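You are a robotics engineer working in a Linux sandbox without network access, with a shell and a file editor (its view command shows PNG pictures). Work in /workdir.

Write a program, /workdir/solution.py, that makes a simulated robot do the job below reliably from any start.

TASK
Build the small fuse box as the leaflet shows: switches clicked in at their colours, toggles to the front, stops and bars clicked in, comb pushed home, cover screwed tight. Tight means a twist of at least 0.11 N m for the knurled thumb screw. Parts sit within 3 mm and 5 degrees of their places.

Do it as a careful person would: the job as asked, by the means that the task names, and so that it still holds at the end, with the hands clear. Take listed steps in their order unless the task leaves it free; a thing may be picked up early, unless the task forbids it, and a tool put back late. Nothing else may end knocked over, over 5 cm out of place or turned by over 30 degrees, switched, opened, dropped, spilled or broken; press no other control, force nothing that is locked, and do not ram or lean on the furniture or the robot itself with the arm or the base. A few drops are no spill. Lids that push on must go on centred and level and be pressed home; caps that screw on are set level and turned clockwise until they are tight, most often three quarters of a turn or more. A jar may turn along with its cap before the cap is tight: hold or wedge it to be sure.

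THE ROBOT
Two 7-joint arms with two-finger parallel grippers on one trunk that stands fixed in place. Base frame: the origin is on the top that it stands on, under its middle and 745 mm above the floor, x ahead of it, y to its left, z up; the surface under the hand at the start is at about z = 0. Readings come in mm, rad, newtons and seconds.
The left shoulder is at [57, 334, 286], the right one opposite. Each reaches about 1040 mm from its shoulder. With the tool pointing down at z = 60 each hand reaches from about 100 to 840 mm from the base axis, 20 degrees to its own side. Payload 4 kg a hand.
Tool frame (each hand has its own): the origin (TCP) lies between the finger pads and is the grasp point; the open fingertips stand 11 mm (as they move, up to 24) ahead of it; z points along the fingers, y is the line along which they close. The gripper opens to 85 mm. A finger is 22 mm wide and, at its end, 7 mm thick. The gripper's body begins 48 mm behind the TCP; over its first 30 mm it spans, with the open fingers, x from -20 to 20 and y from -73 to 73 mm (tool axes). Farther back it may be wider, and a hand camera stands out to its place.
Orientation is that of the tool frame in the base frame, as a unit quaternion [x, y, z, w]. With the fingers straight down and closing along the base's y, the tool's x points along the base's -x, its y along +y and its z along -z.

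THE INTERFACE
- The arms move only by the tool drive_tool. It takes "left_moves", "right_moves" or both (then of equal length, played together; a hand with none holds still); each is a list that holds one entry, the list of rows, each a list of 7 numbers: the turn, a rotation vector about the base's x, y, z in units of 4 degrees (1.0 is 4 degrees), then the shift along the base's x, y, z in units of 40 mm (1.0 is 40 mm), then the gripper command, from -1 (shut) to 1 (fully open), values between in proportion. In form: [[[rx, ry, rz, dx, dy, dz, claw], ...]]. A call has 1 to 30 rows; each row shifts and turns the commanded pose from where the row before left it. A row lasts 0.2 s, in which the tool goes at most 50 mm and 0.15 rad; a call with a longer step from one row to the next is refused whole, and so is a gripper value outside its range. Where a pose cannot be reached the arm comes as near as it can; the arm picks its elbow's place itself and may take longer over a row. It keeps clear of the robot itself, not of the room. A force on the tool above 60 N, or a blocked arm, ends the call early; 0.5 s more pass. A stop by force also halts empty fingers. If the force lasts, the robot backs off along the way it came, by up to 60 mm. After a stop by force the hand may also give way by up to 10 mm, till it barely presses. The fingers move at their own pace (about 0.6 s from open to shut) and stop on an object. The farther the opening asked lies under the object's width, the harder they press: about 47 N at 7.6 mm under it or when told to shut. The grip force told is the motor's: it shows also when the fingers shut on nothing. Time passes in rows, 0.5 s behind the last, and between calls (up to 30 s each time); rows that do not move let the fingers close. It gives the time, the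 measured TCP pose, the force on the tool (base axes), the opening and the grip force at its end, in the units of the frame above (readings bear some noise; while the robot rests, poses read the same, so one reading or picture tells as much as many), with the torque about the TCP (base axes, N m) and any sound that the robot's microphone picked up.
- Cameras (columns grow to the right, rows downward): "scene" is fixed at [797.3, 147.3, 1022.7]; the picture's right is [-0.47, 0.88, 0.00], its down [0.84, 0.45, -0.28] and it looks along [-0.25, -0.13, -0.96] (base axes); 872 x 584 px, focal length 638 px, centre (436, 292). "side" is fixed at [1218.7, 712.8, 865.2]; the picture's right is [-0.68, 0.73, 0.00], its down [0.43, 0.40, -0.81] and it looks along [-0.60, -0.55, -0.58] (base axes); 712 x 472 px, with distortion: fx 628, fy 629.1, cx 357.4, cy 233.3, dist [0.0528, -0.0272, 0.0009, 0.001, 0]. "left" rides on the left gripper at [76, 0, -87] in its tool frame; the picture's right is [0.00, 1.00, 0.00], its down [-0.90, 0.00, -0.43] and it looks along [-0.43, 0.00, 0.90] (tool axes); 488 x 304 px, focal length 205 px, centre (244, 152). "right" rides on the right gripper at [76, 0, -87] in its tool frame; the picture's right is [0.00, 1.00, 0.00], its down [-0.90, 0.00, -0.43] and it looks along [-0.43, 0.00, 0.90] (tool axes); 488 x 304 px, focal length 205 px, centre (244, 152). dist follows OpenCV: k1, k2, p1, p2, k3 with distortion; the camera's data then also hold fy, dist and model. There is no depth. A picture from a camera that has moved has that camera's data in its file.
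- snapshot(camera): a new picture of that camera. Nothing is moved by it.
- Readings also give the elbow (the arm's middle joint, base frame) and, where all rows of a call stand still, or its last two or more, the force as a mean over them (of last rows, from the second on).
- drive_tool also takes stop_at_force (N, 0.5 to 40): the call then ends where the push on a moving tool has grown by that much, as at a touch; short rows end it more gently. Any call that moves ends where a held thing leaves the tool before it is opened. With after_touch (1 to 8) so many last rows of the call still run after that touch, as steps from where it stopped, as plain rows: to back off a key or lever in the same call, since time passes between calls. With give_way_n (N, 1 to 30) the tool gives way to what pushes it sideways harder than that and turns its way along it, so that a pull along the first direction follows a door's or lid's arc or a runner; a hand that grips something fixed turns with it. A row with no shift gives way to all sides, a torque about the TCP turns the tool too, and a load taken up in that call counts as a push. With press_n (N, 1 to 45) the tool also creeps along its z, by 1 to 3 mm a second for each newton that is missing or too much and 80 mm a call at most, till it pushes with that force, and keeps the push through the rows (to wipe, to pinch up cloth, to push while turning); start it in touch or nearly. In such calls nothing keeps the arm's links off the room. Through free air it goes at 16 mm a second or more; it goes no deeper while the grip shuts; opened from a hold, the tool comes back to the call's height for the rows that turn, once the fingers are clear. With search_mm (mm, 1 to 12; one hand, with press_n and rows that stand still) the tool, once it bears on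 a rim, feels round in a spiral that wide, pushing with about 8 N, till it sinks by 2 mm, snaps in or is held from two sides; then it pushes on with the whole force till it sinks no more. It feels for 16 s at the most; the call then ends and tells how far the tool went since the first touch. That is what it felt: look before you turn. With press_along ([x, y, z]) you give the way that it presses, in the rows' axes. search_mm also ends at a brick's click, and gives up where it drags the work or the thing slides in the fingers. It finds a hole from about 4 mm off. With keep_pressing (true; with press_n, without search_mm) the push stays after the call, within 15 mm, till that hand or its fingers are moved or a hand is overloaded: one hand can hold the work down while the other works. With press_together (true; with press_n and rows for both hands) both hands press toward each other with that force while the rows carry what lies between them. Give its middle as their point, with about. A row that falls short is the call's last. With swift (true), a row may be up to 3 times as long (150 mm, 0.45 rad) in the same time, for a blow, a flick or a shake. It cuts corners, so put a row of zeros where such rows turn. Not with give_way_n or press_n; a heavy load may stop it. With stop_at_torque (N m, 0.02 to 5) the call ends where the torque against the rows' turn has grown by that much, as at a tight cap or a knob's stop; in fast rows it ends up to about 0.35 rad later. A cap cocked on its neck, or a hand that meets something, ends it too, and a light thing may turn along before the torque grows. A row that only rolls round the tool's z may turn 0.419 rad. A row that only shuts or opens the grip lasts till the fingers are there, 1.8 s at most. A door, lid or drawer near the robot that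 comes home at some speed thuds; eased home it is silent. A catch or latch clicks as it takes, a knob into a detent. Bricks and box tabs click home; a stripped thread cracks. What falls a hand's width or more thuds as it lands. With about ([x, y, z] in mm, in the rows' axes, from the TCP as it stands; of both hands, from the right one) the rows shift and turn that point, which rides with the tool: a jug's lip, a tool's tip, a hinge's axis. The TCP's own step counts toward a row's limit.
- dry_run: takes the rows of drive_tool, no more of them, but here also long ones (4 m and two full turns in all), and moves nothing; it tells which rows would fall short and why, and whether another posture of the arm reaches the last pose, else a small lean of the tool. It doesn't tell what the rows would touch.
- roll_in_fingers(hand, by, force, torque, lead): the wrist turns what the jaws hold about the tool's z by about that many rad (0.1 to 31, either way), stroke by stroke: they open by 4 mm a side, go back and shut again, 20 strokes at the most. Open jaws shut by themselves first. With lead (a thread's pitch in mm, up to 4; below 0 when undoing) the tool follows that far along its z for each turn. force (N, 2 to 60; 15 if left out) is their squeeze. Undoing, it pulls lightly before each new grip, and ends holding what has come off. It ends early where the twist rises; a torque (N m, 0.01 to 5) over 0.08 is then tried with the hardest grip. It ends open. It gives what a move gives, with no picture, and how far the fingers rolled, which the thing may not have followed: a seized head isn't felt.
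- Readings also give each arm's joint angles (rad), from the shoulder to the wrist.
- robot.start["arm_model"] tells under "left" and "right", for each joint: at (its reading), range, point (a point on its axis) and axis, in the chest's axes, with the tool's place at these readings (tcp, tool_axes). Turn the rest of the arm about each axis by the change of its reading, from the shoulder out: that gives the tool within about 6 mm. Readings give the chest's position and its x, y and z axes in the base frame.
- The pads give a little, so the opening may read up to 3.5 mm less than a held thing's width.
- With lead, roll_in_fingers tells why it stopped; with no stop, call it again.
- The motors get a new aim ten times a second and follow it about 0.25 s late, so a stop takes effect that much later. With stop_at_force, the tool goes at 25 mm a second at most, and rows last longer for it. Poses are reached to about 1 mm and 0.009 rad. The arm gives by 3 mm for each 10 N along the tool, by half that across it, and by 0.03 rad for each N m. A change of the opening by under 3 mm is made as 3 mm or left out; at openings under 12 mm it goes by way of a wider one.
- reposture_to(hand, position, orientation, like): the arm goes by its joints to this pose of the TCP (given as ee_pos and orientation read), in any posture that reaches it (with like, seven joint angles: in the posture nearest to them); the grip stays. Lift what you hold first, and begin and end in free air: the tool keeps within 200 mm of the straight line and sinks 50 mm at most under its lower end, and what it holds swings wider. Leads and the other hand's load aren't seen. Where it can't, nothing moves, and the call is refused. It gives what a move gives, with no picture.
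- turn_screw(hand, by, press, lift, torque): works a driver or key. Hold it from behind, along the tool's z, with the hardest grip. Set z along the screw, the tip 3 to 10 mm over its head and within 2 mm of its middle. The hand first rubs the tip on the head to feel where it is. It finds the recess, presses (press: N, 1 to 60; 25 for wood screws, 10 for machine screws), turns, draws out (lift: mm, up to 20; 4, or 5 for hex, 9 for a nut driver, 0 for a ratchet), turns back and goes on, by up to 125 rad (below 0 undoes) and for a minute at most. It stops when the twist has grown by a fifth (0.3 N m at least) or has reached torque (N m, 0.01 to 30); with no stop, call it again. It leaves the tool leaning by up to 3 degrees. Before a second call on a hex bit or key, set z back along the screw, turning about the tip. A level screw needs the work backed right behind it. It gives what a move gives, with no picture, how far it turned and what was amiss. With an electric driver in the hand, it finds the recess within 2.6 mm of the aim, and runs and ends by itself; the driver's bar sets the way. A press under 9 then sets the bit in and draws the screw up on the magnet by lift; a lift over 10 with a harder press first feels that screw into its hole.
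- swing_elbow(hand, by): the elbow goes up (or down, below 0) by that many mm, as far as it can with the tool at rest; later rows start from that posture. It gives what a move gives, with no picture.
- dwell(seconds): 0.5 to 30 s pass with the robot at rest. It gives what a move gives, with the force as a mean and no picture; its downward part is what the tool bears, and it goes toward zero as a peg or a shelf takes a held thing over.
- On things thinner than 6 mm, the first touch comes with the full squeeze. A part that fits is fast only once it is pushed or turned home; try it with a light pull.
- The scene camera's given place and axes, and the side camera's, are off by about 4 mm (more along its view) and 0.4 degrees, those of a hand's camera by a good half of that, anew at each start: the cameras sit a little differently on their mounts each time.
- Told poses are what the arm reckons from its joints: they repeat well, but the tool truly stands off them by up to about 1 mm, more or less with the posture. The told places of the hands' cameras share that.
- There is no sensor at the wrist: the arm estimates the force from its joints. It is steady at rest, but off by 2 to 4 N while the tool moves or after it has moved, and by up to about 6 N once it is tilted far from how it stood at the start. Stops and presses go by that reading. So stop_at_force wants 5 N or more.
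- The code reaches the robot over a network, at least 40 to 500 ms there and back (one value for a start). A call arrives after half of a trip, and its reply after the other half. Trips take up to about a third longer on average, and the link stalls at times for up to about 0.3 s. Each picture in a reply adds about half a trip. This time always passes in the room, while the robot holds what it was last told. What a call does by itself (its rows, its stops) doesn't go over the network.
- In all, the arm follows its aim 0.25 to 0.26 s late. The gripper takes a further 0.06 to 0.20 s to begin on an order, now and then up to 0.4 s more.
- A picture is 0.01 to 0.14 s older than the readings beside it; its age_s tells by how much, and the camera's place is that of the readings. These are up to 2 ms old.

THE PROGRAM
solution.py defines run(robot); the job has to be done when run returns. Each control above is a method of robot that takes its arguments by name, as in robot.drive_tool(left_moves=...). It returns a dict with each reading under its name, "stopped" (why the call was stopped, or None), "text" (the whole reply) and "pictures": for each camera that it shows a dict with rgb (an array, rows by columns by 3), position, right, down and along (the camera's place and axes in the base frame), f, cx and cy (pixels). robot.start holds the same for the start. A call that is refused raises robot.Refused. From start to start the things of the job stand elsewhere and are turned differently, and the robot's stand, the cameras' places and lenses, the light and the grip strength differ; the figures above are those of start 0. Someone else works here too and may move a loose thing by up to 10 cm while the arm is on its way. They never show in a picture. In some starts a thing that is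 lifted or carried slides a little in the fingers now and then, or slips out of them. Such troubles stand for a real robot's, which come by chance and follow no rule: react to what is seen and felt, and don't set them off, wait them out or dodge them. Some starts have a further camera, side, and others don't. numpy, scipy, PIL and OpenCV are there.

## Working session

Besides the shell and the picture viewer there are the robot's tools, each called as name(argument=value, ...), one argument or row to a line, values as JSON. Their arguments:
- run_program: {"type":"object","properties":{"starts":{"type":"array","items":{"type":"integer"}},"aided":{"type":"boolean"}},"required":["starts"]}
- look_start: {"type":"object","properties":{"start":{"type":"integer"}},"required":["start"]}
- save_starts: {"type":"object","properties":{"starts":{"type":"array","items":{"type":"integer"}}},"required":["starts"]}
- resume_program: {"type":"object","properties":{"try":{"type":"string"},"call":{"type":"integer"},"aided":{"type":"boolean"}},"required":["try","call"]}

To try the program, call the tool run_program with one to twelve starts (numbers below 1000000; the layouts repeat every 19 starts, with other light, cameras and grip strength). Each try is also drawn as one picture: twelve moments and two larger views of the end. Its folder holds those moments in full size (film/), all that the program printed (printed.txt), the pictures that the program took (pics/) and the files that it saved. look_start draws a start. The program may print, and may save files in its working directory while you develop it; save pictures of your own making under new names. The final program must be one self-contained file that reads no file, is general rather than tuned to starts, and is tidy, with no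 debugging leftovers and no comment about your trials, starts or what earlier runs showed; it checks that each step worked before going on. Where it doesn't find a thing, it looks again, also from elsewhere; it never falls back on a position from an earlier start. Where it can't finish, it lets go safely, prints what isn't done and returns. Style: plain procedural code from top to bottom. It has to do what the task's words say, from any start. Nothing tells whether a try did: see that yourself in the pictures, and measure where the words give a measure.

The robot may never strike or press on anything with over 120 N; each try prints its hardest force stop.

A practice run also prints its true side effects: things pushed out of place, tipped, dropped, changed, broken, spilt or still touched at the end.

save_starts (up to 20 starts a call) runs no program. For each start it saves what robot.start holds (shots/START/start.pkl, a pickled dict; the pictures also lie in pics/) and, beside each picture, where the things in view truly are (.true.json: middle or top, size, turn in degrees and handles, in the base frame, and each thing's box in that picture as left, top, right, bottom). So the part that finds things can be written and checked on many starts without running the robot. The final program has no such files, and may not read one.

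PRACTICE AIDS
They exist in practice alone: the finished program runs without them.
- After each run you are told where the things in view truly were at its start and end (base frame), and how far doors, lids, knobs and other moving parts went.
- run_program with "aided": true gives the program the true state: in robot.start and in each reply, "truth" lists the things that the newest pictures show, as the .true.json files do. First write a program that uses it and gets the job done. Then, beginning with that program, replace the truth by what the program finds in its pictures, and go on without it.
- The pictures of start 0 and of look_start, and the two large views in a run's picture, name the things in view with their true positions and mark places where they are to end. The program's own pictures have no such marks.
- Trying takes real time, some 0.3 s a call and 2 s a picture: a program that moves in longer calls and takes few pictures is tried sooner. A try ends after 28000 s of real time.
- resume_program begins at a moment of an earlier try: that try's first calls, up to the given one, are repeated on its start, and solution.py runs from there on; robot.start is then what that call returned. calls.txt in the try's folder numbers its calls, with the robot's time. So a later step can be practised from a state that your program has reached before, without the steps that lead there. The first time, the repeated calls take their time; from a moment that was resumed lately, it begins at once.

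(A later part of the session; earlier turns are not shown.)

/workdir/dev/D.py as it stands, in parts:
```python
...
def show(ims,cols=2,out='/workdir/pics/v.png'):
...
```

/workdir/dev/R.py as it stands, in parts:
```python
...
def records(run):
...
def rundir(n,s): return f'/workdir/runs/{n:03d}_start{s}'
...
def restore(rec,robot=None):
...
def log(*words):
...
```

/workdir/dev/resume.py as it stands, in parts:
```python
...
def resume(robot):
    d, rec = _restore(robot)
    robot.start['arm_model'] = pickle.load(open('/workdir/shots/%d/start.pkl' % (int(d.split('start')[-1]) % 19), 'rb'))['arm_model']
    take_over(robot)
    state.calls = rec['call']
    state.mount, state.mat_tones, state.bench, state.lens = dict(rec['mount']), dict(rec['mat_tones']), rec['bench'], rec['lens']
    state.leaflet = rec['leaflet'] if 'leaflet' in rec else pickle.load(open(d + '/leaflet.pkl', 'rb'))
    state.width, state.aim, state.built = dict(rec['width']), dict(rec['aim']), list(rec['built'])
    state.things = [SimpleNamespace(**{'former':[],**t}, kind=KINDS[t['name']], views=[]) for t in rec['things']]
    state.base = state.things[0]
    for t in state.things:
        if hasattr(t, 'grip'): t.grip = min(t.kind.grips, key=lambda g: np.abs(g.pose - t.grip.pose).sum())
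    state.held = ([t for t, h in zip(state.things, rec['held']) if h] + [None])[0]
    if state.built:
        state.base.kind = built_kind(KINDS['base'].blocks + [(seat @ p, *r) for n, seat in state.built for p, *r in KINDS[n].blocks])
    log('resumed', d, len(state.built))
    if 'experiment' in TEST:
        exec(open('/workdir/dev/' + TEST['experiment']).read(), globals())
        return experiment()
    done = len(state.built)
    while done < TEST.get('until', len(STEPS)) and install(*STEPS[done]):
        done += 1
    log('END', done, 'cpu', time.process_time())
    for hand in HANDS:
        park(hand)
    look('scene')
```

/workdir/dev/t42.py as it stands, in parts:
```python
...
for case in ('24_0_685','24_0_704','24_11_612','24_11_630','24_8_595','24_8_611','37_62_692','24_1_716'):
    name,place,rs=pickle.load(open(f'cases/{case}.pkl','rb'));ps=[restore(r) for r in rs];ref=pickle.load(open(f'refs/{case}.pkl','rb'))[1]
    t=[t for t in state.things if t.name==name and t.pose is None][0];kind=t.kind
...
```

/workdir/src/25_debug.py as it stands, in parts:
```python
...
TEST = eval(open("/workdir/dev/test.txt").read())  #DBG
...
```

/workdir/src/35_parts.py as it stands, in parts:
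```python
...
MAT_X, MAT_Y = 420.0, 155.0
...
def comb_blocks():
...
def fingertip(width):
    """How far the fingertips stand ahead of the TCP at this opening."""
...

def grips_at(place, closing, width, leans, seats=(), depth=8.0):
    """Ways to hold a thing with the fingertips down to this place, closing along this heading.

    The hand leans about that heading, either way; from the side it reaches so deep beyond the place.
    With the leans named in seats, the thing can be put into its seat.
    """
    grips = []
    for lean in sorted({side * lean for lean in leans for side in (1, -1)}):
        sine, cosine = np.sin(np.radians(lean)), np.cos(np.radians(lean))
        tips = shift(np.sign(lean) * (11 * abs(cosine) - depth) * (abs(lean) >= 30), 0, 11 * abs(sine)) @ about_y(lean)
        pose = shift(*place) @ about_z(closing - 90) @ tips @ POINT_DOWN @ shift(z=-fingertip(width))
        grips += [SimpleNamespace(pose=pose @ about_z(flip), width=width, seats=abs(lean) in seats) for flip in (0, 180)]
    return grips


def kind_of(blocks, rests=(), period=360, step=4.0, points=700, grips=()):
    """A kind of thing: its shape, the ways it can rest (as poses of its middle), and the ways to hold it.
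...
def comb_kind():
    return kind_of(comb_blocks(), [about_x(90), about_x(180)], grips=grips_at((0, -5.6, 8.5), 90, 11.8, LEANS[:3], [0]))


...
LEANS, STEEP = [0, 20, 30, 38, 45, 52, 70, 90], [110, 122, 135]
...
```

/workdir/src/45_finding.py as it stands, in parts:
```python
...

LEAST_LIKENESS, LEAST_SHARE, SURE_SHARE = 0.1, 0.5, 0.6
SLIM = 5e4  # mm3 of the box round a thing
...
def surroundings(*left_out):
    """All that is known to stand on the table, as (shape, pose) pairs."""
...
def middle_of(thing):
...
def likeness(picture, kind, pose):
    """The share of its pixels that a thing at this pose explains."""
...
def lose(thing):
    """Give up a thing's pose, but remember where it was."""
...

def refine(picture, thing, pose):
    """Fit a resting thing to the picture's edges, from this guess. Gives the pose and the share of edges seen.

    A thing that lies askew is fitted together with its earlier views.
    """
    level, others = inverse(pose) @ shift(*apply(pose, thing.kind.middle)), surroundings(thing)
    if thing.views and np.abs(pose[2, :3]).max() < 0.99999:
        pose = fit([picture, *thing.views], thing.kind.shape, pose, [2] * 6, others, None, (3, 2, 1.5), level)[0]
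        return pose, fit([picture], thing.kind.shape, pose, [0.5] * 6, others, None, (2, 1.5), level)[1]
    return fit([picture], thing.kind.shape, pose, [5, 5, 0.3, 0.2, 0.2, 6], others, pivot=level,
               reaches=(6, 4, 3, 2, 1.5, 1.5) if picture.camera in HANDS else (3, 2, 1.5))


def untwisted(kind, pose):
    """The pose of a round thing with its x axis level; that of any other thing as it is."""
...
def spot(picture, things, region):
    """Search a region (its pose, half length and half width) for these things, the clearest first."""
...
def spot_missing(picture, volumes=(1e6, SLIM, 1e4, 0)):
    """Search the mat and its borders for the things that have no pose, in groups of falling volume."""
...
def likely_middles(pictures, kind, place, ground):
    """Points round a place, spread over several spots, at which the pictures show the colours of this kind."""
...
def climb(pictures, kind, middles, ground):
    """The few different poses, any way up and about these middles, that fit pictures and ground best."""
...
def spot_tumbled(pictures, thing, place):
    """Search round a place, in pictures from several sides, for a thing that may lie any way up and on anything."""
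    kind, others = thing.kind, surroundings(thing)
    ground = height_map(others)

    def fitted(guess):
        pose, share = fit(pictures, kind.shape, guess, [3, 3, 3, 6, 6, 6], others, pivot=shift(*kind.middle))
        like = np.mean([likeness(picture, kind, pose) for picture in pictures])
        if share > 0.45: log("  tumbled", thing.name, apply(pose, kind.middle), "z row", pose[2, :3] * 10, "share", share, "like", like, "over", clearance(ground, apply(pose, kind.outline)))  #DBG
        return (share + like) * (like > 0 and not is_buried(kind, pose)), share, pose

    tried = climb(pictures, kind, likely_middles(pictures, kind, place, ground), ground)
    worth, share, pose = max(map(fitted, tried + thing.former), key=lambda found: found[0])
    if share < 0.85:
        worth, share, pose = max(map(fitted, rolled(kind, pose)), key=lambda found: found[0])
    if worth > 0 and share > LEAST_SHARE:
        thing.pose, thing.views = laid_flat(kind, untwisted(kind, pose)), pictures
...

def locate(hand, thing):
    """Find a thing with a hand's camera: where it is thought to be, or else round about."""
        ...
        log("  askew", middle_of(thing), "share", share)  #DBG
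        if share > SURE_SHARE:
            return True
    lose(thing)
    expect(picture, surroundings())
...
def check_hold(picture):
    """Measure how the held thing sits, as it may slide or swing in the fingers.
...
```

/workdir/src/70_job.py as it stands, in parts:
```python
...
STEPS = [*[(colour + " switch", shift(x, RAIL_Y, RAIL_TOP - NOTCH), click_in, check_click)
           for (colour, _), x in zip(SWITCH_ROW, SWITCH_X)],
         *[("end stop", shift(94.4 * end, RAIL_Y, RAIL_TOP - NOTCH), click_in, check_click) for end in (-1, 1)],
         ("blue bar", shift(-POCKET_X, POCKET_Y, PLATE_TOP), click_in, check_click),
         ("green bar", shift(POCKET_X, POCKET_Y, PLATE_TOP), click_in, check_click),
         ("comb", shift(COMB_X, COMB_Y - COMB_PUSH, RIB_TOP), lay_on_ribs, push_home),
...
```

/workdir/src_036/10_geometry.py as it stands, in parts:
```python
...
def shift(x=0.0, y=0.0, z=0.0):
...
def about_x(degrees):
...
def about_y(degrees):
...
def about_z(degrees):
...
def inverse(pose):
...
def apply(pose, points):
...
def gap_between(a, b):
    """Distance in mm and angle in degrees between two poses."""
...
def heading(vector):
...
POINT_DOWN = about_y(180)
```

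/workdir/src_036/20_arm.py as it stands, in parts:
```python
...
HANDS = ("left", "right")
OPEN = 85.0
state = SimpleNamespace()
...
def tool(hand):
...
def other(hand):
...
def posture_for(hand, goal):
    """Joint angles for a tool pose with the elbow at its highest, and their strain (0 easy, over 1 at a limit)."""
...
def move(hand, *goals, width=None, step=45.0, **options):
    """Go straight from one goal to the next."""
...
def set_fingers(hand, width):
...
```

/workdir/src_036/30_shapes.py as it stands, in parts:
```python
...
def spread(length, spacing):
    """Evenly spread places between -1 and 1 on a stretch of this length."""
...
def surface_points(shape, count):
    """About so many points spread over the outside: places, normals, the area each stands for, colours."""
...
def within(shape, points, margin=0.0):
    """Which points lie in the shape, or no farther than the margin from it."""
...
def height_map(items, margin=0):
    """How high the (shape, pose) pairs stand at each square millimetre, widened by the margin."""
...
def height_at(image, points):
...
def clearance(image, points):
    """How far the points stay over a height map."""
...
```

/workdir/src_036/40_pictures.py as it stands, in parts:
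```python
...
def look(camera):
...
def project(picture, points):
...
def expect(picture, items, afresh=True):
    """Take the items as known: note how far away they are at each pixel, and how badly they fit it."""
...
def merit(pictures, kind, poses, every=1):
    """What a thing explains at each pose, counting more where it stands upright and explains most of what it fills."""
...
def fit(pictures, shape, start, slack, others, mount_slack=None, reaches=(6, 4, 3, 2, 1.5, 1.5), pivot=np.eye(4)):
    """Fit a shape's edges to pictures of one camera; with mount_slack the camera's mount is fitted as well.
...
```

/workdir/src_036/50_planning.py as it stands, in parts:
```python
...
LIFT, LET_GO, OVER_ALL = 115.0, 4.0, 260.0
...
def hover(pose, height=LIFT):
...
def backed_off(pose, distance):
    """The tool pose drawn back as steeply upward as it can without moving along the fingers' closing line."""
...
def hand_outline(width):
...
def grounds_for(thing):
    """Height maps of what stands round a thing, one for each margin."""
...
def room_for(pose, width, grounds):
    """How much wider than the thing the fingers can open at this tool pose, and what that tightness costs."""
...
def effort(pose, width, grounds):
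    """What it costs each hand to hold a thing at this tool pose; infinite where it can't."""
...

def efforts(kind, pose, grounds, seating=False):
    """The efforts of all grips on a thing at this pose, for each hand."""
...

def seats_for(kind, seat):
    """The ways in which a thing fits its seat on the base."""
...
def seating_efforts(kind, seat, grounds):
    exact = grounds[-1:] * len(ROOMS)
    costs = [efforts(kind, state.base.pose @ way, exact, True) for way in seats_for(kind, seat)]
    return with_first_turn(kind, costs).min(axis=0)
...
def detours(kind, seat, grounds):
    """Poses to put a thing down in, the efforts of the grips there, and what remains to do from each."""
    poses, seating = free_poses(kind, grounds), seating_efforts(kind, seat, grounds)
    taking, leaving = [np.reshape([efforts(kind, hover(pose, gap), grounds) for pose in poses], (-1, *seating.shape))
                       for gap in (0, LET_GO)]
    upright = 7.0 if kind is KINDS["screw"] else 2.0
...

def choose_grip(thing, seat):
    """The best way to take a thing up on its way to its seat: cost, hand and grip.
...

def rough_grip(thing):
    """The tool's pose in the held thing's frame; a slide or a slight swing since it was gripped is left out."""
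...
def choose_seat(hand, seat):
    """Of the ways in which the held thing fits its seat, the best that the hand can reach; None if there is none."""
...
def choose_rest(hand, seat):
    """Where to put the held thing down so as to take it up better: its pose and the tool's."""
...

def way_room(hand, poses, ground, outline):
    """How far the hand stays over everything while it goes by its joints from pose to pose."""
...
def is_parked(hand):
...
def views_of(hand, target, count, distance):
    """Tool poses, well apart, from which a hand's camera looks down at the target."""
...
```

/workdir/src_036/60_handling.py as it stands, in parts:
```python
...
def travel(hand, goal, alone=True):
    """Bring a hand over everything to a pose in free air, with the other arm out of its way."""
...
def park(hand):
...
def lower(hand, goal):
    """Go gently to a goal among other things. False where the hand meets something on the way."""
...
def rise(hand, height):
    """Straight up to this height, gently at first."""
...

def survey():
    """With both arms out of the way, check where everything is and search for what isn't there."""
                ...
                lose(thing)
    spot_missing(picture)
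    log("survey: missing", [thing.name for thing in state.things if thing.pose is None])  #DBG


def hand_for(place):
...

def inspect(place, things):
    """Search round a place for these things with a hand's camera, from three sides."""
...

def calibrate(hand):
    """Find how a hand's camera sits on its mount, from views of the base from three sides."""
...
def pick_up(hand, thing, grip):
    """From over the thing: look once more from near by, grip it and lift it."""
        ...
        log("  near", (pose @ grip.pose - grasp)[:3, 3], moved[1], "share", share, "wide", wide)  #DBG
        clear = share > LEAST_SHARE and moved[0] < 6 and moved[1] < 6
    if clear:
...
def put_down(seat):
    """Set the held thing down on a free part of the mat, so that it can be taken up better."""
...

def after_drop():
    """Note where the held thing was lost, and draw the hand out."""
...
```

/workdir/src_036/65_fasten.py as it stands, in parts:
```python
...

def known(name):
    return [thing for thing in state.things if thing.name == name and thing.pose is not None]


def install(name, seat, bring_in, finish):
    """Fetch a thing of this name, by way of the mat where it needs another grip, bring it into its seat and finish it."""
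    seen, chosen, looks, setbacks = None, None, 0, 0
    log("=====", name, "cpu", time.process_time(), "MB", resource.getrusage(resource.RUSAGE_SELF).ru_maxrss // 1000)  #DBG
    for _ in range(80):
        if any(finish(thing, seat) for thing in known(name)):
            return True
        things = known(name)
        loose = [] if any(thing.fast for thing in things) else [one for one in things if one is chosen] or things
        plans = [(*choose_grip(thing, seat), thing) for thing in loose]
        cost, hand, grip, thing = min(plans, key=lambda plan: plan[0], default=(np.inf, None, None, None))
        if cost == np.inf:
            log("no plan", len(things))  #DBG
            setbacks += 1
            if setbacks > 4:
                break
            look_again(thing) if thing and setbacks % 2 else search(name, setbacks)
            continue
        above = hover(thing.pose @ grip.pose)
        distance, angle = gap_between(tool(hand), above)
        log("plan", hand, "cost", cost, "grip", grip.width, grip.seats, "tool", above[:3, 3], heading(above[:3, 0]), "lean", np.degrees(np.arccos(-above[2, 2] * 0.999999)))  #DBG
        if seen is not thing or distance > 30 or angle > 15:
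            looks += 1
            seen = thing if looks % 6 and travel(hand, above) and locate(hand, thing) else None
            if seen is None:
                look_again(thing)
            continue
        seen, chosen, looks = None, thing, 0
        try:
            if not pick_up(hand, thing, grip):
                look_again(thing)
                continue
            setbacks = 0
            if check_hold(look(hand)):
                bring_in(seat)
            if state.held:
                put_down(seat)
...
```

```bash
cd /workdir && python - <<'E'
def sub(f,a,b):
    s=open(f).read(); assert s.count(a)==1,(f,a,s.count(a)); open(f,'w').write(s.replace(a,b))
sub('src/45_finding.py','''    ground = height_map(others)

    def fitted(guess):''','''    ground = height_map(surroundings(thing, *[one for one in state.things if one.name == "holder"]))

    def fitted(guess):''')
f='src/35_parts.py'
sub(f,'''        grips += [SimpleNamespace(pose=pose @ about_z(flip), width=width, seats=abs(lean) in seats) for flip in (0, 180)]
    return grips
''','''        grips += [grip_of(pose @ about_z(flip), width, abs(lean) in seats) for flip in (0, 180)]
    return grips


def face_grips(shape):
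    """All ways to pinch a shape by two opposite faces; the less of them the pads cover, the more a grip costs."""
    surface, grips = surface_points(shape, 12000), []
    for closing in (np.eye(4), about_z(90), about_x(90)):
        for frame in [closing @ about_y(angle) for angle in range(0, 360, 15)]:
            (x, y, z), facing = apply(inverse(frame), surface.places).T, surface.normals @ frame[:3, 1]
            for aside in (x.max() + x.min() + (np.ptp(x) + 8) * spread(np.ptp(x), 7)) / 2:
                strip = np.abs(x - aside) < 11
                for tip in z[strip].min() + np.array([6, 10, 15, 22]):
                    pads = strip & (z < tip)
                    low, high = y[pads].min(), y[pads].max()
                    first, second = [set(zip(x[face] // 2.5, z[face] // 2.5)) for face in
                                     (pads & (facing < -0.9) & (y < low + 0.5), pads & (facing > 0.9) & (y > high - 0.5))]
                    area, width = 6.25 * len(first & second), high - low
                    if area > 45 and 4 < width < 81:
                        pose = frame @ shift(aside, (low + high) / 2, tip - fingertip(width))
                        grips += [grip_of(pose @ about_z(flip), width, False, 150 / area) for flip in (0, 180)]
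    return grips
''')
sub(f,'''def grips_at(place''','''def grip_of(pose, width, seats, cost=0.0):
    return SimpleNamespace(pose=pose, width=width, seats=seats, cost=cost)


def grips_at(place''')
sub(f,'''    return kind_of(comb_blocks(), [about_x(90), about_x(180)], grips=grips_at((0, -5.6, 8.5), 90, 11.8, LEANS[:3], [0]))''',
'''    grips = grips_at((0, -5.6, 8.5), 90, 11.8, LEANS[:3], [0]) + grips_at((0, -5.6, 2), 90, 11.8, LEANS[3:6])
    return kind_of(comb_blocks(), [about_x(90), about_x(180), about_y(90), about_y(-90)], grips=grips)''')
f='src/50_planning.py'
s=open(f).read()
a=s.index('def efforts('); b=s.index('def seats_for')
s=s[:a]+'''def efforts(grips, pose, grounds, seating=False):
    """The efforts of these grips on a thing at this pose, for each hand."""
    return np.reshape([effort(pose @ grip.pose, grip.width, grounds) if grip.seats or not seating else [np.inf] * 2
                       for grip in grips], (-1, 2))


'''+s[b:]
s=s.replace("efforts(kind, state.base.pose @ way, exact, True)","efforts(kind.grips, state.base.pose @ way, exact, True)")
s=s.replace("efforts(kind, hover(pose, gap), grounds) for pose in poses], (-1, *seating.shape))\n                       for gap in (0, LET_GO)]","efforts(kind.grips, hover(pose, gap), grounds) for pose in poses],\n                                  (-1, *seating.shape)) for gap in (0, LET_GO)]")
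a=s.index('def choose_grip('); b=s.index('def rough_grip')
s=s[:a]+'''def taking_efforts(thing, pose, grips, grounds):
    """The efforts of taking a thing up; grips that are near a hand count less, those that have failed more."""
    costs = efforts(grips, pose, grounds) + [0.4 * is_parked(hand) for hand in HANDS]
    for number in np.flatnonzero(costs.min(axis=1) < np.inf):
        grip = grips[number]
        costs[number] += [min(0.004 * sum(gap_between(tool(hand), hover(pose @ grip.pose))), 0.5) for hand in HANDS]
        costs[number] += grip.cost + 0.6 * sum(max(gap_between(grip.pose, one.pose)) < 10 for one in thing.failed)
    return costs


def choose_grip(thing, seat):
    """The best way to take a thing up on its way to its seat: cost, hand and grip.

    Of the poses in which the thing looks the same, it is given the one that goes with the grip.
    """
    kind, grounds = thing.kind, grounds_for(thing)
    poses = seats_for(kind, untwisted(kind, thing.pose))
    here = np.array([taking_efforts(thing, pose, kind.grips, grounds) for pose in poses])
    costs = here + seating_efforts(kind, seat, grounds)
    if costs.min() > 3.4 and here.min() < np.inf:
        costs = here + detours(kind, seat, grounds)[1]
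    pose, grip, hand = np.unravel_index(costs.argmin(), costs.shape)
    thing.pose = poses[pose]
    usual = costs.min(), HANDS[hand], kind.grips[grip]
    if costs.min() < np.inf and len(thing.failed) < 2:
        return usual
    return min(usual, choose_face_grip(thing, seat, grounds), key=lambda plan: plan[0])


def fouls(thing, grip):
    """Whether the hand would strike the thing itself on its way into this grip."""
    ways = [inverse(thing.pose) @ backed_off(thing.pose @ grip.pose, distance) for distance in (0, 12, 25, 45)]
    return any(within(thing.kind.shape, apply(way, hand_outline(round(grip.width + 5))), 1).any() for way in ways)


def choose_face_grip(thing, seat, grounds):
    """The best way to get a thing by any two faces to a free part of the mat: cost, hand and grip."""
    grips, best = face_grips(thing.kind.shape), (np.inf, None, None)
    here, (poses, _, remaining) = taking_efforts(thing, thing.pose, grips, grounds), detours(thing.kind, seat, grounds)
    remaining = np.minimum(remaining, 30)
    for number in np.argsort(here.min(axis=1))[:400]:
        grip = grips[number]
        if here[number].min() + remaining.min(initial=np.inf) < best[0] - 2 and not fouls(thing, grip):
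            leaving = np.array([effort(hover(pose, LET_GO) @ grip.pose, grip.width, grounds) for pose in poses])
            costs = here[number] + (leaving + remaining[:, None]).min(axis=0)
            best = min(best, (costs.min(), HANDS[costs.argmin()], grip), key=lambda plan: plan[0])
    log("  face grips", len(grips), (here.min(axis=1) < np.inf).sum(), best[0])  #DBG
    return best


'''+s[b:]
open(f,'w').write(s)
E
cd dev && cat > t43.py <<'E'
# grip plans for the stored tumbles
from R import *
import L
ims=[]
for case in sys.argv[1:]:
    name,place,rs=pickle.load(open(f'cases/{case}.pkl','rb'));ps=[restore(r) for r in rs];ref=pickle.load(open(f'refs/{case}.pkl','rb'))[1]
    t=[t for t in state.things if t.name==name and t.pose is None][0];kind=t.kind;t.pose=ref;t.failed=[]
    seat=STEPS[len(state.built)][1];t0=time.process_time()
    cost,hand,grip=choose_grip(t,seat)
    if cost==np.inf: print(case,'INF',round(time.process_time()-t0));continue
    T=t.pose@grip.pose
    print(case,name,hand,round(cost,1),'w',round(grip.width,1),'c',round(grip.cost,1),'lean',round(np.degrees(np.arccos(-T[2,2]))),'tilt',round(np.degrees(np.arcsin(T[2,1]))),room_for(T,grip.width,grounds_for(t)),round(time.process_time()-t0),'s',end=' ')
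    p0=t.pose
    for p in ps:
        im=cv2.resize(p.raw,None,fx=2,fy=2,interpolation=cv2.INTER_CUBIC);o=hand_outline(round(grip.width));o=o[o[:,2]>fingertip(grip.width)-30]
        for u,v in project(p,apply(T,o))*2: cv2.circle(im,(int(u),int(v)),1,(0,255,255),-1)
        u,v=(project(p,middle_of(t)[None])[0].clip(0,p.size)*2).astype(int);k=np.pad(im,((125,125),(125,125),(0,0)))[v:v+250,u:u+250].copy();cv2.putText(k,case,(3,15),0,0.5,(255,0,0),1);ims.append(k)
    state.held,t.grip,t.hold,t.origin,t.pose=t,grip,inverse(grip.pose),t.pose,None
    if choose_seat(hand,seat) is None: q,g=choose_rest(hand,seat);print('-> rest',q[2,:3].round(1),'lean',round(np.degrees(np.arccos(-g[2,2]))))
    else: print('-> seat')
if ims: show(ims,6)
E
python t43.py 37_58_194 37_59_251 37_64_377 37_65_448 37_67_195 37_67_476 37_69_460 37_72_528 37_65_109 37_64_72 36_41_629
```

```text
  face grips 3458 7 10.73
37_58_194 yellow switch left 10.7 w 68.5 c 2.2 lean 0 tilt 0 (9, 0.4) 2 s -> rest [ 1. -0.  0.] lean 0
37_59_251 yellow switch left 0.6 w 45 c 0.0 lean 5 tilt 5 (16, 0.0) 0 s -> seat
  face grips 3458 150 8.83
37_64_377 purple switch right 8.8 w 44.1 c 0.6 lean 10 tilt 0 (16, 0.0) 5 s -> rest [ 1.  0. -0.] lean 15
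  face grips 3458 534 8.88
37_65_448 purple switch left 8.9 w 17.6 c 0.5 lean 12 tilt 0 (16, 0.0) 9 s -> rest [0. 1. 0.] lean 30
37_67_195 yellow switch right 0.7 w 45 c 0.0 lean 8 tilt -7 (16, 0.0) 0 s -> seat
  face grips 3458 178 8.61
37_67_476 yellow switch left 8.6 w 60.7 c 0.4 lean 3 tilt -2 (16, 0.0) 3 s -> rest [-1. -0.  0.] lean 0
37_69_460 end stop left 8.2 w 48 c 0.0 lean 0 tilt 0 (9, 0.4) 3 s -> rest [-1.  0.  0.] lean 0
37_72_528 green bar right 10.8 w 80 c 0.0 lean 10 tilt 0 (6, 1.5) 2 s -> rest [ 0.  1. -0.] lean 45
37_65_109 dark switch left 9.2 w 45 c 0.0 lean 19 tilt 19 (16, 0.0) 1 s -> rest [ 1. -0.  0.] lean 0
37_64_72 red switch right 0.6 w 45 c 0.0 lean 13 tilt -4 (16, 0.0) 0 s -> seat
36_41_629 comb left 1.3 w 11.8 c 0.0 lean 4 tilt 0 (9, 0.4) 0 s -> seat
```

View /workdir/pics/v.png

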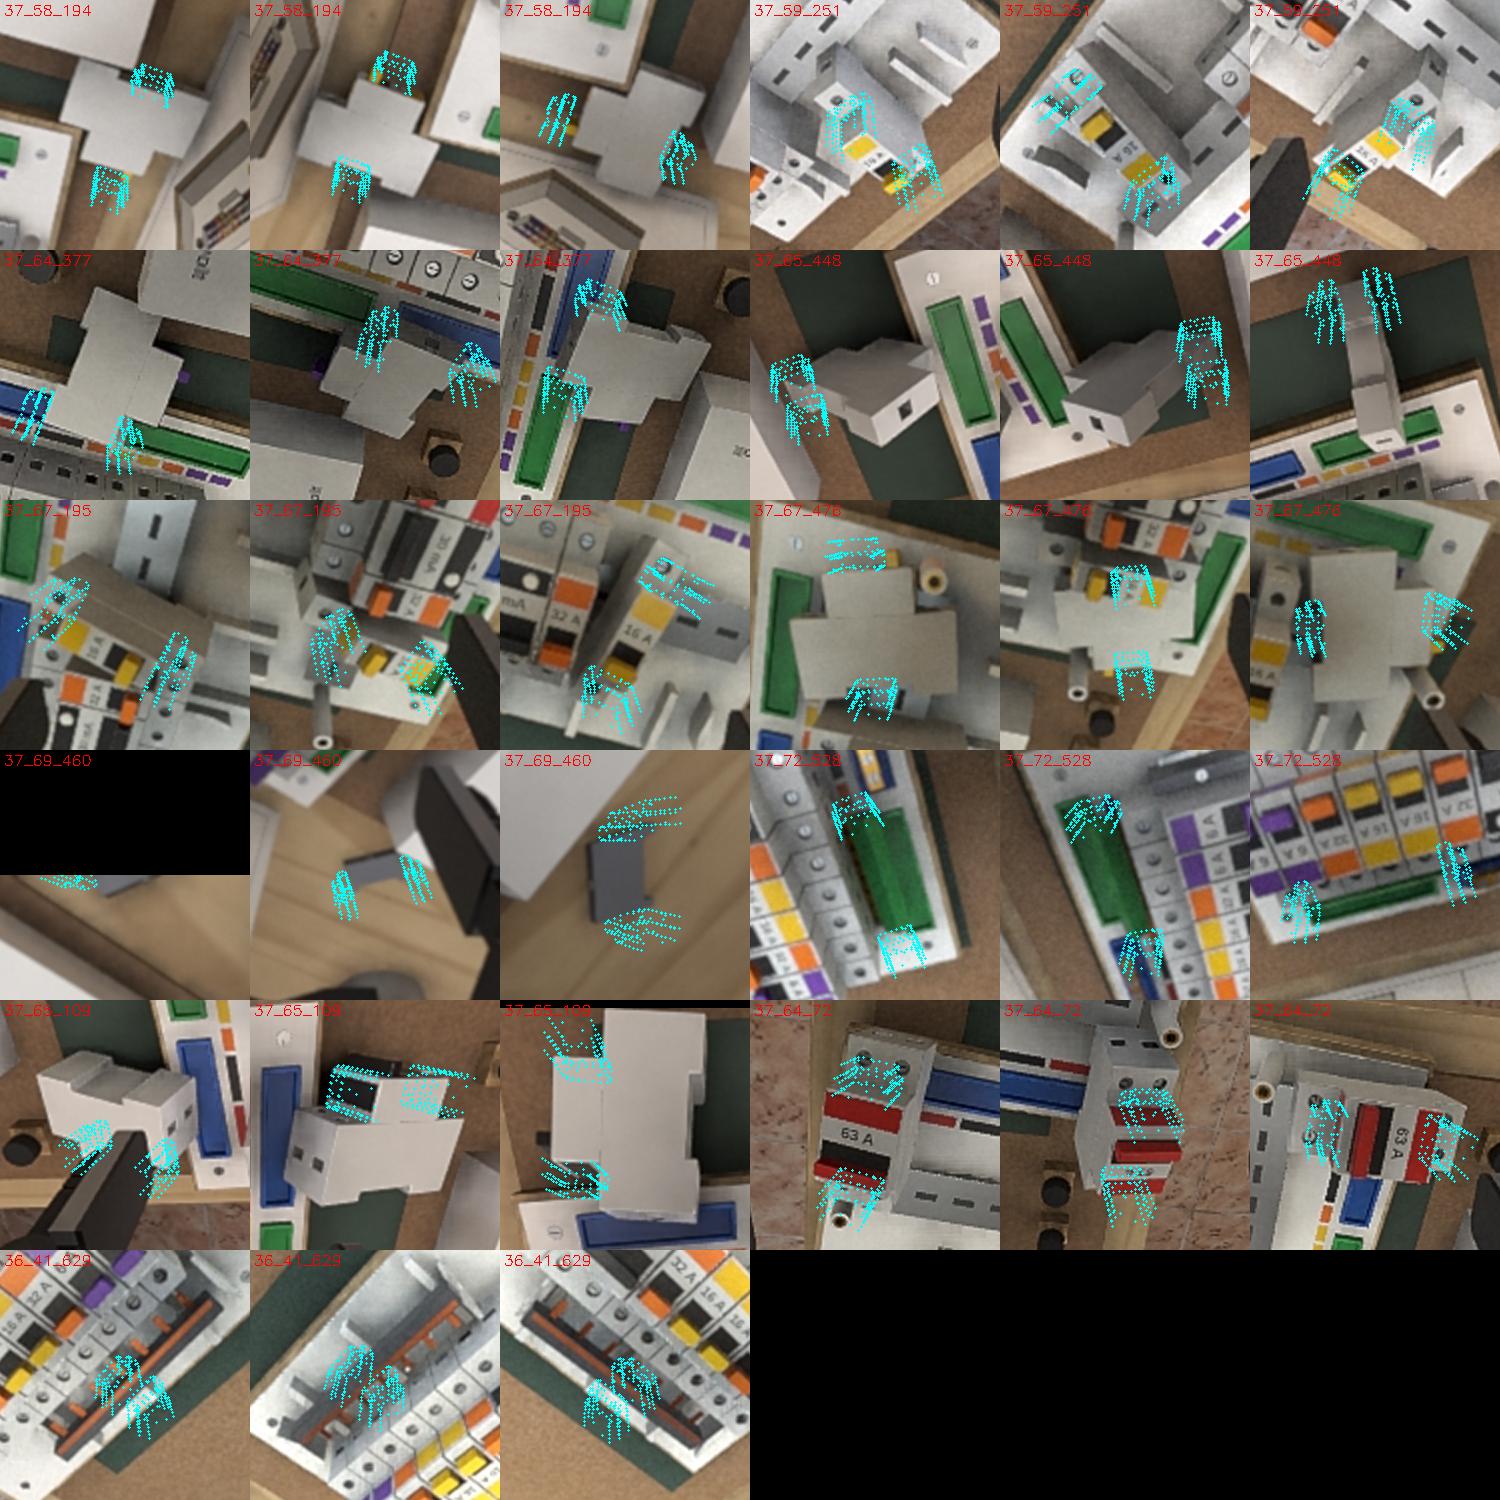

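```bash
cd /workdir && python - <<'E'
def sub(f,a,b):
    s=open(f).read(); assert s.count(a)==1,(f,a,s.count(a)); open(f,'w').write(s.replace(a,b))
f='src/50_planning.py'
sub(f,"costs[number] += grip.cost + 0.6 * sum(max(gap_between(grip.pose, one.pose)) < 10 for one in thing.failed)",
"costs[number] += grip.cost + 0.6 * sum(max(gap_between(grip.pose, one.pose)) < 8 for one in thing.failed) ** 2")
sub(f,"if costs.min() < np.inf and len(thing.failed) < 2:","if costs.min() < np.inf and len(thing.failed) < 3:")
sub(f,'''def way_room(''','''def choose_drag(thing):
    """How to draw a thing out of a tight place by its top: the hand, the tool's pose on it and the way; or None."""
    ground, crowd = [height_map(surroundings(thing), margin) for margin in (0, 25)]
    outline, middle, options = apply(thing.pose, thing.kind.outline), middle_of(thing), []
    ways = [distance * about_z(angle)[:3, 0] for angle in range(0, 360, 15) for distance in (15, 30, 50)]
    ways = [way for way in ways if apply(inverse(state.bench), middle + way)[1] > 20 - MAT_Y]
    hindrance = [np.maximum(height_at(crowd, outline + way) - outline[:, 2], 0).mean() - 5 * min(
        0, *[clearance(ground, outline + part * way) for part in (0.25, 0.5, 0.75, 1)]) for way in ways]
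    way, top = ways[np.argmin(hindrance)], outline[np.linalg.norm((outline - middle)[:, :2], axis=1) < 12, 2].max()
    for lean in (0, 20, 35):
        for angle in range(0, 360, 30):
            for side in (0, 180):
                pose = shift(*middle[:2], top) @ about_z(angle) @ about_y(lean) @ about_z(side) @ POINT_DOWN
                pose = pose @ shift(z=-fingertip(0))
                if all(clearance(ground, apply(pose, hand_outline(0)) + part * way) > 1 for part in (0, 0.5, 1)):
                    options += [(max(posture_for(hand, place)[1] for place in (pose, hover(pose))) + lean / 40,
                                 (hand, pose, way)) for hand in HANDS]
    return min([option for option in options if option[0] < np.inf], key=lambda option: option[0], default=(0, None))[1]


def way_room(''')
f='src/60_handling.py'
sub(f,'''    spot_missing(picture)
    log("survey''','''    spot_missing(picture)
    spot(picture, missing_parts(), (state.bench @ shift(y=80), MAT_X + 180, MAT_Y + 110))
    log("survey''')
sub(f,'''def survey():''','''def missing_parts():
    return [thing for thing in state.things if thing.pose is None and thing.name != "holder"]


def survey():''')
s=open(f).read()
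a=s.index('def inspect('); b=s.index('def calibrate(')
s=s[:a]+'''def inspect(place, things, distance=260):
    """Search round a place for these things with a hand's camera, from three sides."""
    hand = hand_for(place)
    park(other(hand))
    set_fingers(hand, OPEN)
    pictures = [look(hand) for pose in views_of(hand, np.r_[place[:2], 30], 3, distance) if travel(hand, pose)]
    log("inspect", place, [thing.name for thing in things], len(pictures))  #DBG
    for picture in pictures:
        expect(picture, surroundings())
    for thing in things if len(pictures) > 1 else ():
        spot_tumbled(pictures, thing, place)


def look_again(thing):
    """Search for a thing where it was last seen: from near by, and if need be from farther off."""
    lose(thing)
    for distance in (215, 280)[thing.kind.big:]:
        if thing.pose is None:
            inspect(thing.last, [thing], distance)


def search(name):
    """Look for what has gone from its place: from afar, then where it was last seen, and for this name all over."""
    survey()
    places = [thing.last for thing in missing_parts() if thing.last is not None]
    while places:
        place = places[0]
        inspect(place, [thing for thing in missing_parts()
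                        if thing.last is not None and np.linalg.norm((thing.last - place)[:2]) < 100])
        places = [one for one in places if np.linalg.norm((one - place)[:2]) >= 100]
    for x, y in ((0, -60), (0, 90), (280, -60), (-280, -60), (320, 130), (-320, 130)):
        wanted = [thing for thing in missing_parts() if thing.name == name]
        if wanted:
            inspect(apply(state.bench, [x, y, 0]), wanted, 300)


'''+s[b:]
s=s.replace('''def after_drop():''','''def drag_clear(thing):
    """Draw a thing that can't be gripped to where it has more room, with the shut fingertips on its top."""
    plan = choose_drag(thing)
    log("drag", plan and (plan[0], plan[1][:3, 3], plan[2]))  #DBG
    if plan:
        hand, pose, way = plan
        set_fingers(hand, 0)
        if travel(hand, hover(pose)) and lower(hand, hover(pose, 12)):
            lower(hand, hover(pose, -8))
            move(hand, shift(*way) @ hover(tool(hand), -1.5), step=5, stop_at_force=20)
        rise(hand, pose[2, 3] + LIFT)
    thing.failed = []


def after_drop():''')
open(f,'w').write(s)
f='src/65_fasten.py'
s=open(f).read()
a=s.index('def known(')
s=s[:a]+'''def known(name):
    return [thing for thing in state.things if thing.name == name and thing.pose is not None]


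def get_unstuck(name, thing, setbacks):
    """With no way to take a thing of this name up: look at it again, make room for it or search afresh, by turns."""
    if thing is None or setbacks % 3 == 0:
        for one in known(name) if setbacks > 2 else ():
            lose(one)
        return search(name)
    if setbacks % 3 == 2:
        drag_clear(thing)
    look_again(thing)


def install(name, seat, bring_in, finish):
    """Fetch a thing of this name, by way of the mat where it needs another grip, bring it into its seat and finish it."""
    seen, chosen, looks, setbacks, tries = None, None, 0, 0, 0
    log("=====", name, "cpu", time.process_time(), "MB", resource.getrusage(resource.RUSAGE_SELF).ru_maxrss // 1000)  #DBG
    for _ in range(100):
        if any(finish(thing, seat) for thing in known(name)):
            return True
        things = known(name)
        loose = [] if any(thing.fast for thing in things) else [one for one in things if one is chosen] or things
        plans = [(*choose_grip(thing, seat), thing) for thing in loose]
        cost, hand, grip, thing = min(plans, key=lambda plan: plan[0], default=(np.inf, None, None, None))
        if cost == np.inf or len(thing.failed) > 5:
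            log("no plan", len(things))  #DBG
            setbacks += 1
            if setbacks > (8 if thing else 3):
                break
            get_unstuck(name, thing, setbacks)
            continue
        above = hover(thing.pose @ grip.pose)
        distance, angle = gap_between(tool(hand), above)
        log("plan", hand, "cost", cost, "grip", grip.width, grip.seats, "tool", above[:3, 3], heading(above[:3, 0]), "lean", np.degrees(np.arccos(-above[2, 2] * 0.999999)))  #DBG
        if seen is not thing or distance > 30 or angle > 15:
            looks += 1
            seen = thing if looks % 6 and travel(hand, above) and locate(hand, thing) else None
            if seen is None:
                thing.failed.append(grip)
                look_again(thing)
            continue
        seen, chosen, looks = None, thing, 0
        try:
            if not pick_up(hand, thing, grip):
                look_again(thing)
                continue
            setbacks, tries = 0, tries + grip.seats
            if check_hold(look(hand)):
                bring_in(seat)
            if state.held:
                put_down(seat)
                if tries > 2:
                    tries = 0
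                    search(name)
        except Dropped:
            after_drop()
            search(name)
    return False
'''
open(f,'w').write(s)
E
python build.py && python dev/lint.py; grep -n "grip" dev/R.py dev/resume.py | cut -c1-160
```

```text
2164 lines
unused local step in move
unused local signs in edge_points
unused local signs in corners
unused local paint in base_blocks
unused local seats in grips_at
unused local pose in grips_at
unused local closing in face_grips
unused local pose in face_grips
unused local tops in built_kind
unused local kind in merit
unused local every in merit
unused local step in grid
unused local scene in visible_edges
unused local left_out in surroundings
unused local most in spot_missing
unused local least in spot_missing
unused local floor in likely_middles
unused local outline in worth
unused local pose in rolled
unused local length in rolled
unused local across in rolled
unused local thing in grounds_for
unused local pose in efforts
unused local grounds in efforts
unused local seating in efforts
unused local seat in seats_for
unused local exact in seating_efforts
unused local kind in free_poses
unused local spot_pose in free_poses
unused local upright in detours
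unused local gap in detours
unused local hand in choose_seat
unused local grounds in choose_seat
unused local hand in choose_rest
unused local crowd in choose_drag
unused local height in plan_way
unused local name in search
unused local pressed in starts_thread
unused local axis in starts_thread
unused local name in known
unused local chosen in install
undefined resume in run
unused globals ['PAD', '_', 'switch_kind', 'turn_tight']
long lines [1529]
dev/R.py:27:        if hasattr(t,'grip'): t.grip=min(t.kind.grips,key=lambda g:np.abs(g.pose-t.grip.pose).sum())
dev/resume.py:28:        if hasattr(t, 'grip'): t.grip = min(t.kind.grips, key=lambda g: np.abs(g.pose - t.grip.pose).sum())
```

```bash
cd /workdir && python - <<'E'
def sub(f,a,b):
    s=open(f).read(); assert s.count(a)==1,(f,a,s.count(a)); open(f,'w').write(s.replace(a,b))
sub('dev/R.py',"if hasattr(t,'grip'): t.grip=min(t.kind.grips,key=lambda g:np.abs(g.pose-t.grip.pose).sum())","if hasattr(t,'grip') and not hasattr(t.grip,'cost'): t.grip.cost=0")
sub('dev/resume.py',"if hasattr(t, 'grip'): t.grip = min(t.kind.grips, key=lambda g: np.abs(g.pose - t.grip.pose).sum())","if hasattr(t, 'grip') and not hasattr(t.grip, 'cost'): t.grip.cost = 0")
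sub('dev/resume.py',"    while done < TEST.get('until', len(STEPS)) and","    until = min(len(STEPS), done + TEST['more']) if 'more' in TEST else TEST.get('until', len(STEPS))\n    if any(t.name == STEPS[done][0] for t in missing_parts()) and not state.held: search(STEPS[done][0])\n    while done < until and")
E
cd dev && cat > t44.py <<'E'
from R import *
import L
for case in sys.argv[1:]:
    name,place,rs=pickle.load(open(f'cases/{case}.pkl','rb'));ps=[restore(r) for r in rs]
    t=[t for t in state.things if t.name==name and t.pose is None][0];kind=t.kind;others=surroundings()
    for p in ps: expect(p,others)
    g=height_map(others);out=[]
    for q in climb(ps,kind,likely_middles(ps,kind,place,g),g):
        pose,share=fit(ps,kind.shape,q,[3,3,3,6,6,6],others,pivot=shift(*kind.middle));out.append((round(share,2),round(float(np.mean([likeness(p,kind,pose) for p in ps])),2),int(merit(ps,kind,pose[None])[0])))
    print(case,name,[tuple(map(float,o)) for o in sorted(out)[::-1][:4]],flush=True)
E
export OMP_NUM_THREADS=1 OPENBLAS_NUM_THREADS=1; python t44.py 37_67_376 37_67_492 37_69_542 27_8_646 27_8_866 27_8_885 > a.txt & python t44.py 37_67_476 37_69_443 37_59_251 37_67_195 37_72_515 37_64_72 > b.txt; wait; cat a.txt b.txt
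```

```text
37_67_376 yellow switch [(0.31, -0.04, -1.0), (0.29, -0.08, -28.0), (0.15, -0.16, -61.0), (0.14, -0.38, -243.0)]
37_67_492 yellow switch [(0.32, 0.08, 143.0), (0.22, 0.01, 2.0), (0.17, 0.09, 221.0), (0.11, 0.04, 11.0)]
37_69_542 end stop [(0.43, 0.12, 34.0), (0.38, 0.12, 33.0), (0.32, 0.12, 36.0), (0.3, 0.13, 40.0)]
27_8_646 screw [(0.41, 0.2, 24.0), (0.4, 0.22, 33.0), (0.35, 0.22, 27.0), (0.31, 0.19, 20.0)]
27_8_866 screw [(0.23, 0.24, 174.0), (0.23, 0.18, 174.0), (0.23, 0.18, 164.0), (0.23, 0.17, 164.0)]
27_8_885 screw [(0.48, 0.03, 0.0), (0.3, -0.28, -100.0), (0.27, -0.42, -193.0), (0.26, -0.06, 0.0)]
37_67_476 yellow switch [(0.53, 0.2, 103.0), (0.47, 0.17, 66.0), (0.26, 0.15, 59.0), (0.21, 0.13, 30.0)]
37_69_443 end stop [(0.91, 0.45, 251.0), (0.91, 0.45, 249.0), (0.66, 0.39, 181.0), (0.65, 0.38, 177.0)]
37_59_251 yellow switch [(0.74, 0.22, 117.0), (0.26, 0.07, 5.0), (0.25, 0.04, 1.0), (0.24, 0.08, 3.0)]
37_67_195 yellow switch [(0.73, 0.29, 305.0), (0.57, 0.16, 55.0), (0.22, 0.13, 29.0), (0.17, 0.09, 12.0)]
37_72_515 green bar [(0.8, 0.11, 7.0), (0.61, 0.16, 20.0), (0.59, 0.17, 23.0), (0.58, 0.1, 3.0)]
37_64_72 red switch [(0.72, 0.2, 156.0), (0.34, 0.11, 27.0), (0.27, 0.04, 0.0), (0.26, 0.07, 3.0)]
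```

```bash
cd /workdir && python - <<'E'
def sub(f,a,b):
    s=open(f).read(); assert s.count(a)==1,(f,a,s.count(a)); open(f,'w').write(s.replace(a,b))
f='src/45_finding.py'
sub(f,"LEAST_LIKENESS, LEAST_SHARE, SURE_SHARE = 0.1, 0.5, 0.6","LEAST_LIKENESS, FAINT_SHARE, LEAST_SHARE, SURE_SHARE = 0.1, 0.4, 0.5, 0.6")
sub(f,"    if worth > 0 and share > LEAST_SHARE:","    if worth > 0 and share > (LEAST_SHARE if kind.size.prod() < SLIM else FAINT_SHARE):")
sub(f,"        if share > SURE_SHARE:\n            return True\n    lose(thing)","        if share > (SURE_SHARE if is_level(thing.pose) else FAINT_SHARE):\n            return True\n    lose(thing)")
sub(f,"    if thing.views and np.abs(pose[2, :3]).max() < 0.99999:","    if thing.views and not is_level(pose):")
sub(f,'''def refine(picture''','''def is_level(pose):
    return np.abs(pose[2, :3]).max() > 0.99999


def refine(picture''')
sub('src/60_handling.py',"clear = share > LEAST_SHARE and moved[0] < 6 and moved[1] < 6","clear = share > (LEAST_SHARE if is_level(pose) else FAINT_SHARE) and max(moved) < 6")
E
python build.py; echo "{'resume':37,'more':1}" > dev/test.txt; for s in 58 59 64 65 67 69 72; do python - <<E
import sys; sys.path.insert(0,'/workdir/dev')
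from R import *
r=records(rundir(37,$s)); print($s,[(x['call'],x['camera'][0]) for x in r if x['camera']=='scene'][:12])
E
done
```

```text
2168 lines
58 [(3, 's'), (178, 's'), (197, 's'), (218, 's'), (254, 's')]
59 [(3, 's'), (108, 's'), (237, 's'), (290, 's'), (309, 's'), (373, 's'), (426, 's'), (489, 's')]
64 [(3, 's'), (56, 's'), (363, 's'), (382, 's'), (401, 's'), (418, 's')]
65 [(3, 's'), (96, 's'), (177, 's'), (424, 's'), (453, 's'), (472, 's'), (493, 's')]
67 [(3, 's'), (181, 's'), (360, 's'), (460, 's'), (531, 's'), (550, 's'), (614, 's'), (682, 's'), (747, 's')]
69 [(3, 's'), (427, 's'), (446, 's'), (465, 's'), (547, 's'), (639, 's')]
72 [(3, 's'), (502, 's'), (533, 's'), (552, 's'), (573, 's')]
```

resume_program(
  try="037_start58",
  call=178,
)

```text
start 58: the program ran to its end; ended at 367 s after 41 calls; force stops 0; side effects: none; picture: runs/038_start58/film.png
truly, at the start (base frame, mm): fuse box base middle [455.0, -69.0, 46.0], turned -178.0 degrees; busbar comb middle [554.0, -395.0, 16.0], turned 90.0 degrees; fuse box cover middle [407.0, -350.0, 43.0], turned 90.0 degrees; main switch middle [467.0, 175.0, 46.0], turned 90.0 degrees; earth trip middle [467.0, 243.0, 46.0], turned 90.0 degrees; orange breaker middle [350.0, 115.0, 46.0], turned 90.0 degrees; yellow breaker middle [350.0, 165.0, 46.0], turned 90.0 degrees; yellow breaker middle [467.0, 115.0, 46.0], turned 90.0 degrees; orange breaker middle [350.0, 265.0, 46.0], turned 90.0 degrees; purple breaker middle [350.0, 215.0, 46.0], turned 90.0 degrees; purple breaker middle [350.0, 315.0, 46.0], turned 90.0 degrees; rail end stop middle [446.0, 315.0, 26.0], turned 180.0 degrees; rail end stop middle [488.0, 315.0, 26.0], turned 180.0 degrees; neutral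 bar middle [555.0, 155.0, 20.0], turned 90.0 degrees; earth bar middle [562.0, 261.0, 16.0], turned 96.0 degrees; knurled thumb screw middle [560.0, -285.0, 23.0], turned 90.0 degrees
truly, at the end (base frame, mm): fuse box base middle [455.0, -69.0, 46.0], turned -178.0 degrees; busbar comb middle [554.0, -395.0, 16.0], turned 90.0 degrees; fuse box cover middle [407.0, -352.0, 43.0], turned 91.0 degrees; main switch middle [527.0, -72.0, 72.0], turned -178.0 degrees; earth trip middle [491.0, -73.0, 72.0], turned -178.0 degrees; orange breaker middle [464.0, -74.0, 72.0], turned -178.0 degrees; yellow breaker middle [301.0, -178.0, 18.0], turned -180.0 degrees; yellow breaker middle [446.0, -75.0, 72.0], turned -178.0 degrees; orange breaker middle [350.0, 265.0, 46.0], turned 90.0 degrees; purple breaker middle [350.0, 215.0, 46.0], turned 90.0 degrees; purple breaker middle [350.0, 315.0, 46.0], turned 90.0 degrees; rail end stop middle [446.0, 315.0, 26.0], turned 180.0 degrees; rail end stop middle [488.0, 315.0, 26.0], turned 180.0 degrees; neutral bar middle [555.0, 155.0, 20.0], turned 90.0 degrees; earth bar middle [562.0, 261.0, 16.0], turned 96.0 degrees; knurled thumb screw middle [560.0, -285.0, 23.0], turned 90.0 degrees
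record 0.8000000000000114 /workdir/runs/037_start58 178 299.5 299.6
```

resume_program(
  try="037_start65",
  call=424,
)

```text
start 65: the program ran to its end; ended at 983 s after 103 calls; force stops 0; side effects: none; picture: runs/039_start65/film.png
truly, at the start (base frame, mm): fuse box base middle [469.0, 77.0, 46.0], turned -177.0 degrees; busbar comb middle [554.0, -295.0, 16.0], turned 90.0 degrees; fuse box cover middle [407.0, -250.0, 43.0], turned 90.0 degrees; main switch middle [467.0, 275.0, 46.0], turned 90.0 degrees; earth trip middle [467.0, 343.0, 46.0], turned 90.0 degrees; orange breaker middle [350.0, 215.0, 46.0], turned 90.0 degrees; yellow breaker middle [350.0, 265.0, 46.0], turned 90.0 degrees; yellow breaker middle [467.0, 215.0, 46.0], turned 90.0 degrees; orange breaker middle [350.0, 365.0, 46.0], turned 90.0 degrees; purple breaker middle [350.0, 315.0, 46.0], turned 90.0 degrees; purple breaker middle [350.0, 415.0, 46.0], turned 90.0 degrees; rail end stop middle [446.0, 415.0, 26.0], turned -180.0 degrees; rail end stop middle [488.0, 415.0, 26.0], turned 180.0 degrees; neutral bar middle [555.0, 255.0, 20.0], turned 90.0 degrees; earth bar middle [555.0, 370.0, 20.0], turned 90.0 degrees; knurled thumb screw middle [560.0, -185.0, 23.0], turned 90.0 degrees
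truly, at the end (base frame, mm): fuse box base middle [470.0, 77.0, 46.0], turned -177.0 degrees; busbar comb middle [555.0, -295.0, 16.0], turned 90.0 degrees; fuse box cover middle [407.0, -254.0, 43.0], turned 90.0 degrees; main switch middle [542.0, 75.0, 72.0], turned -177.0 degrees; earth trip middle [506.0, 73.0, 72.0], turned -177.0 degrees; orange breaker middle [479.0, 72.0, 72.0], turned -177.0 degrees; yellow breaker middle [443.0, 70.0, 72.0], turned -177.0 degrees; yellow breaker middle [461.0, 71.0, 72.0], turned -177.0 degrees; orange breaker middle [425.0, 69.0, 72.0], turned -177.0 degrees; purple breaker middle [389.0, 68.0, 72.0], turned -177.0 degrees; purple breaker middle [407.0, 69.0, 72.0], turned -177.0 degrees; rail end stop middle [446.0, 415.0, 26.0], turned 180.0 degrees; rail end stop middle [488.0, 415.0, 26.0], turned 180.0 degrees; neutral bar middle [555.0, 255.0, 20.0], turned 90.0 degrees; earth bar middle [555.0, 370.0, 20.0], turned 90.0 degrees; knurled thumb screw middle [560.0, -185.0, 23.0], turned 90.0 degrees
record 1.8999999999999773 /workdir/runs/037_start65 424 761.7 761.9
```

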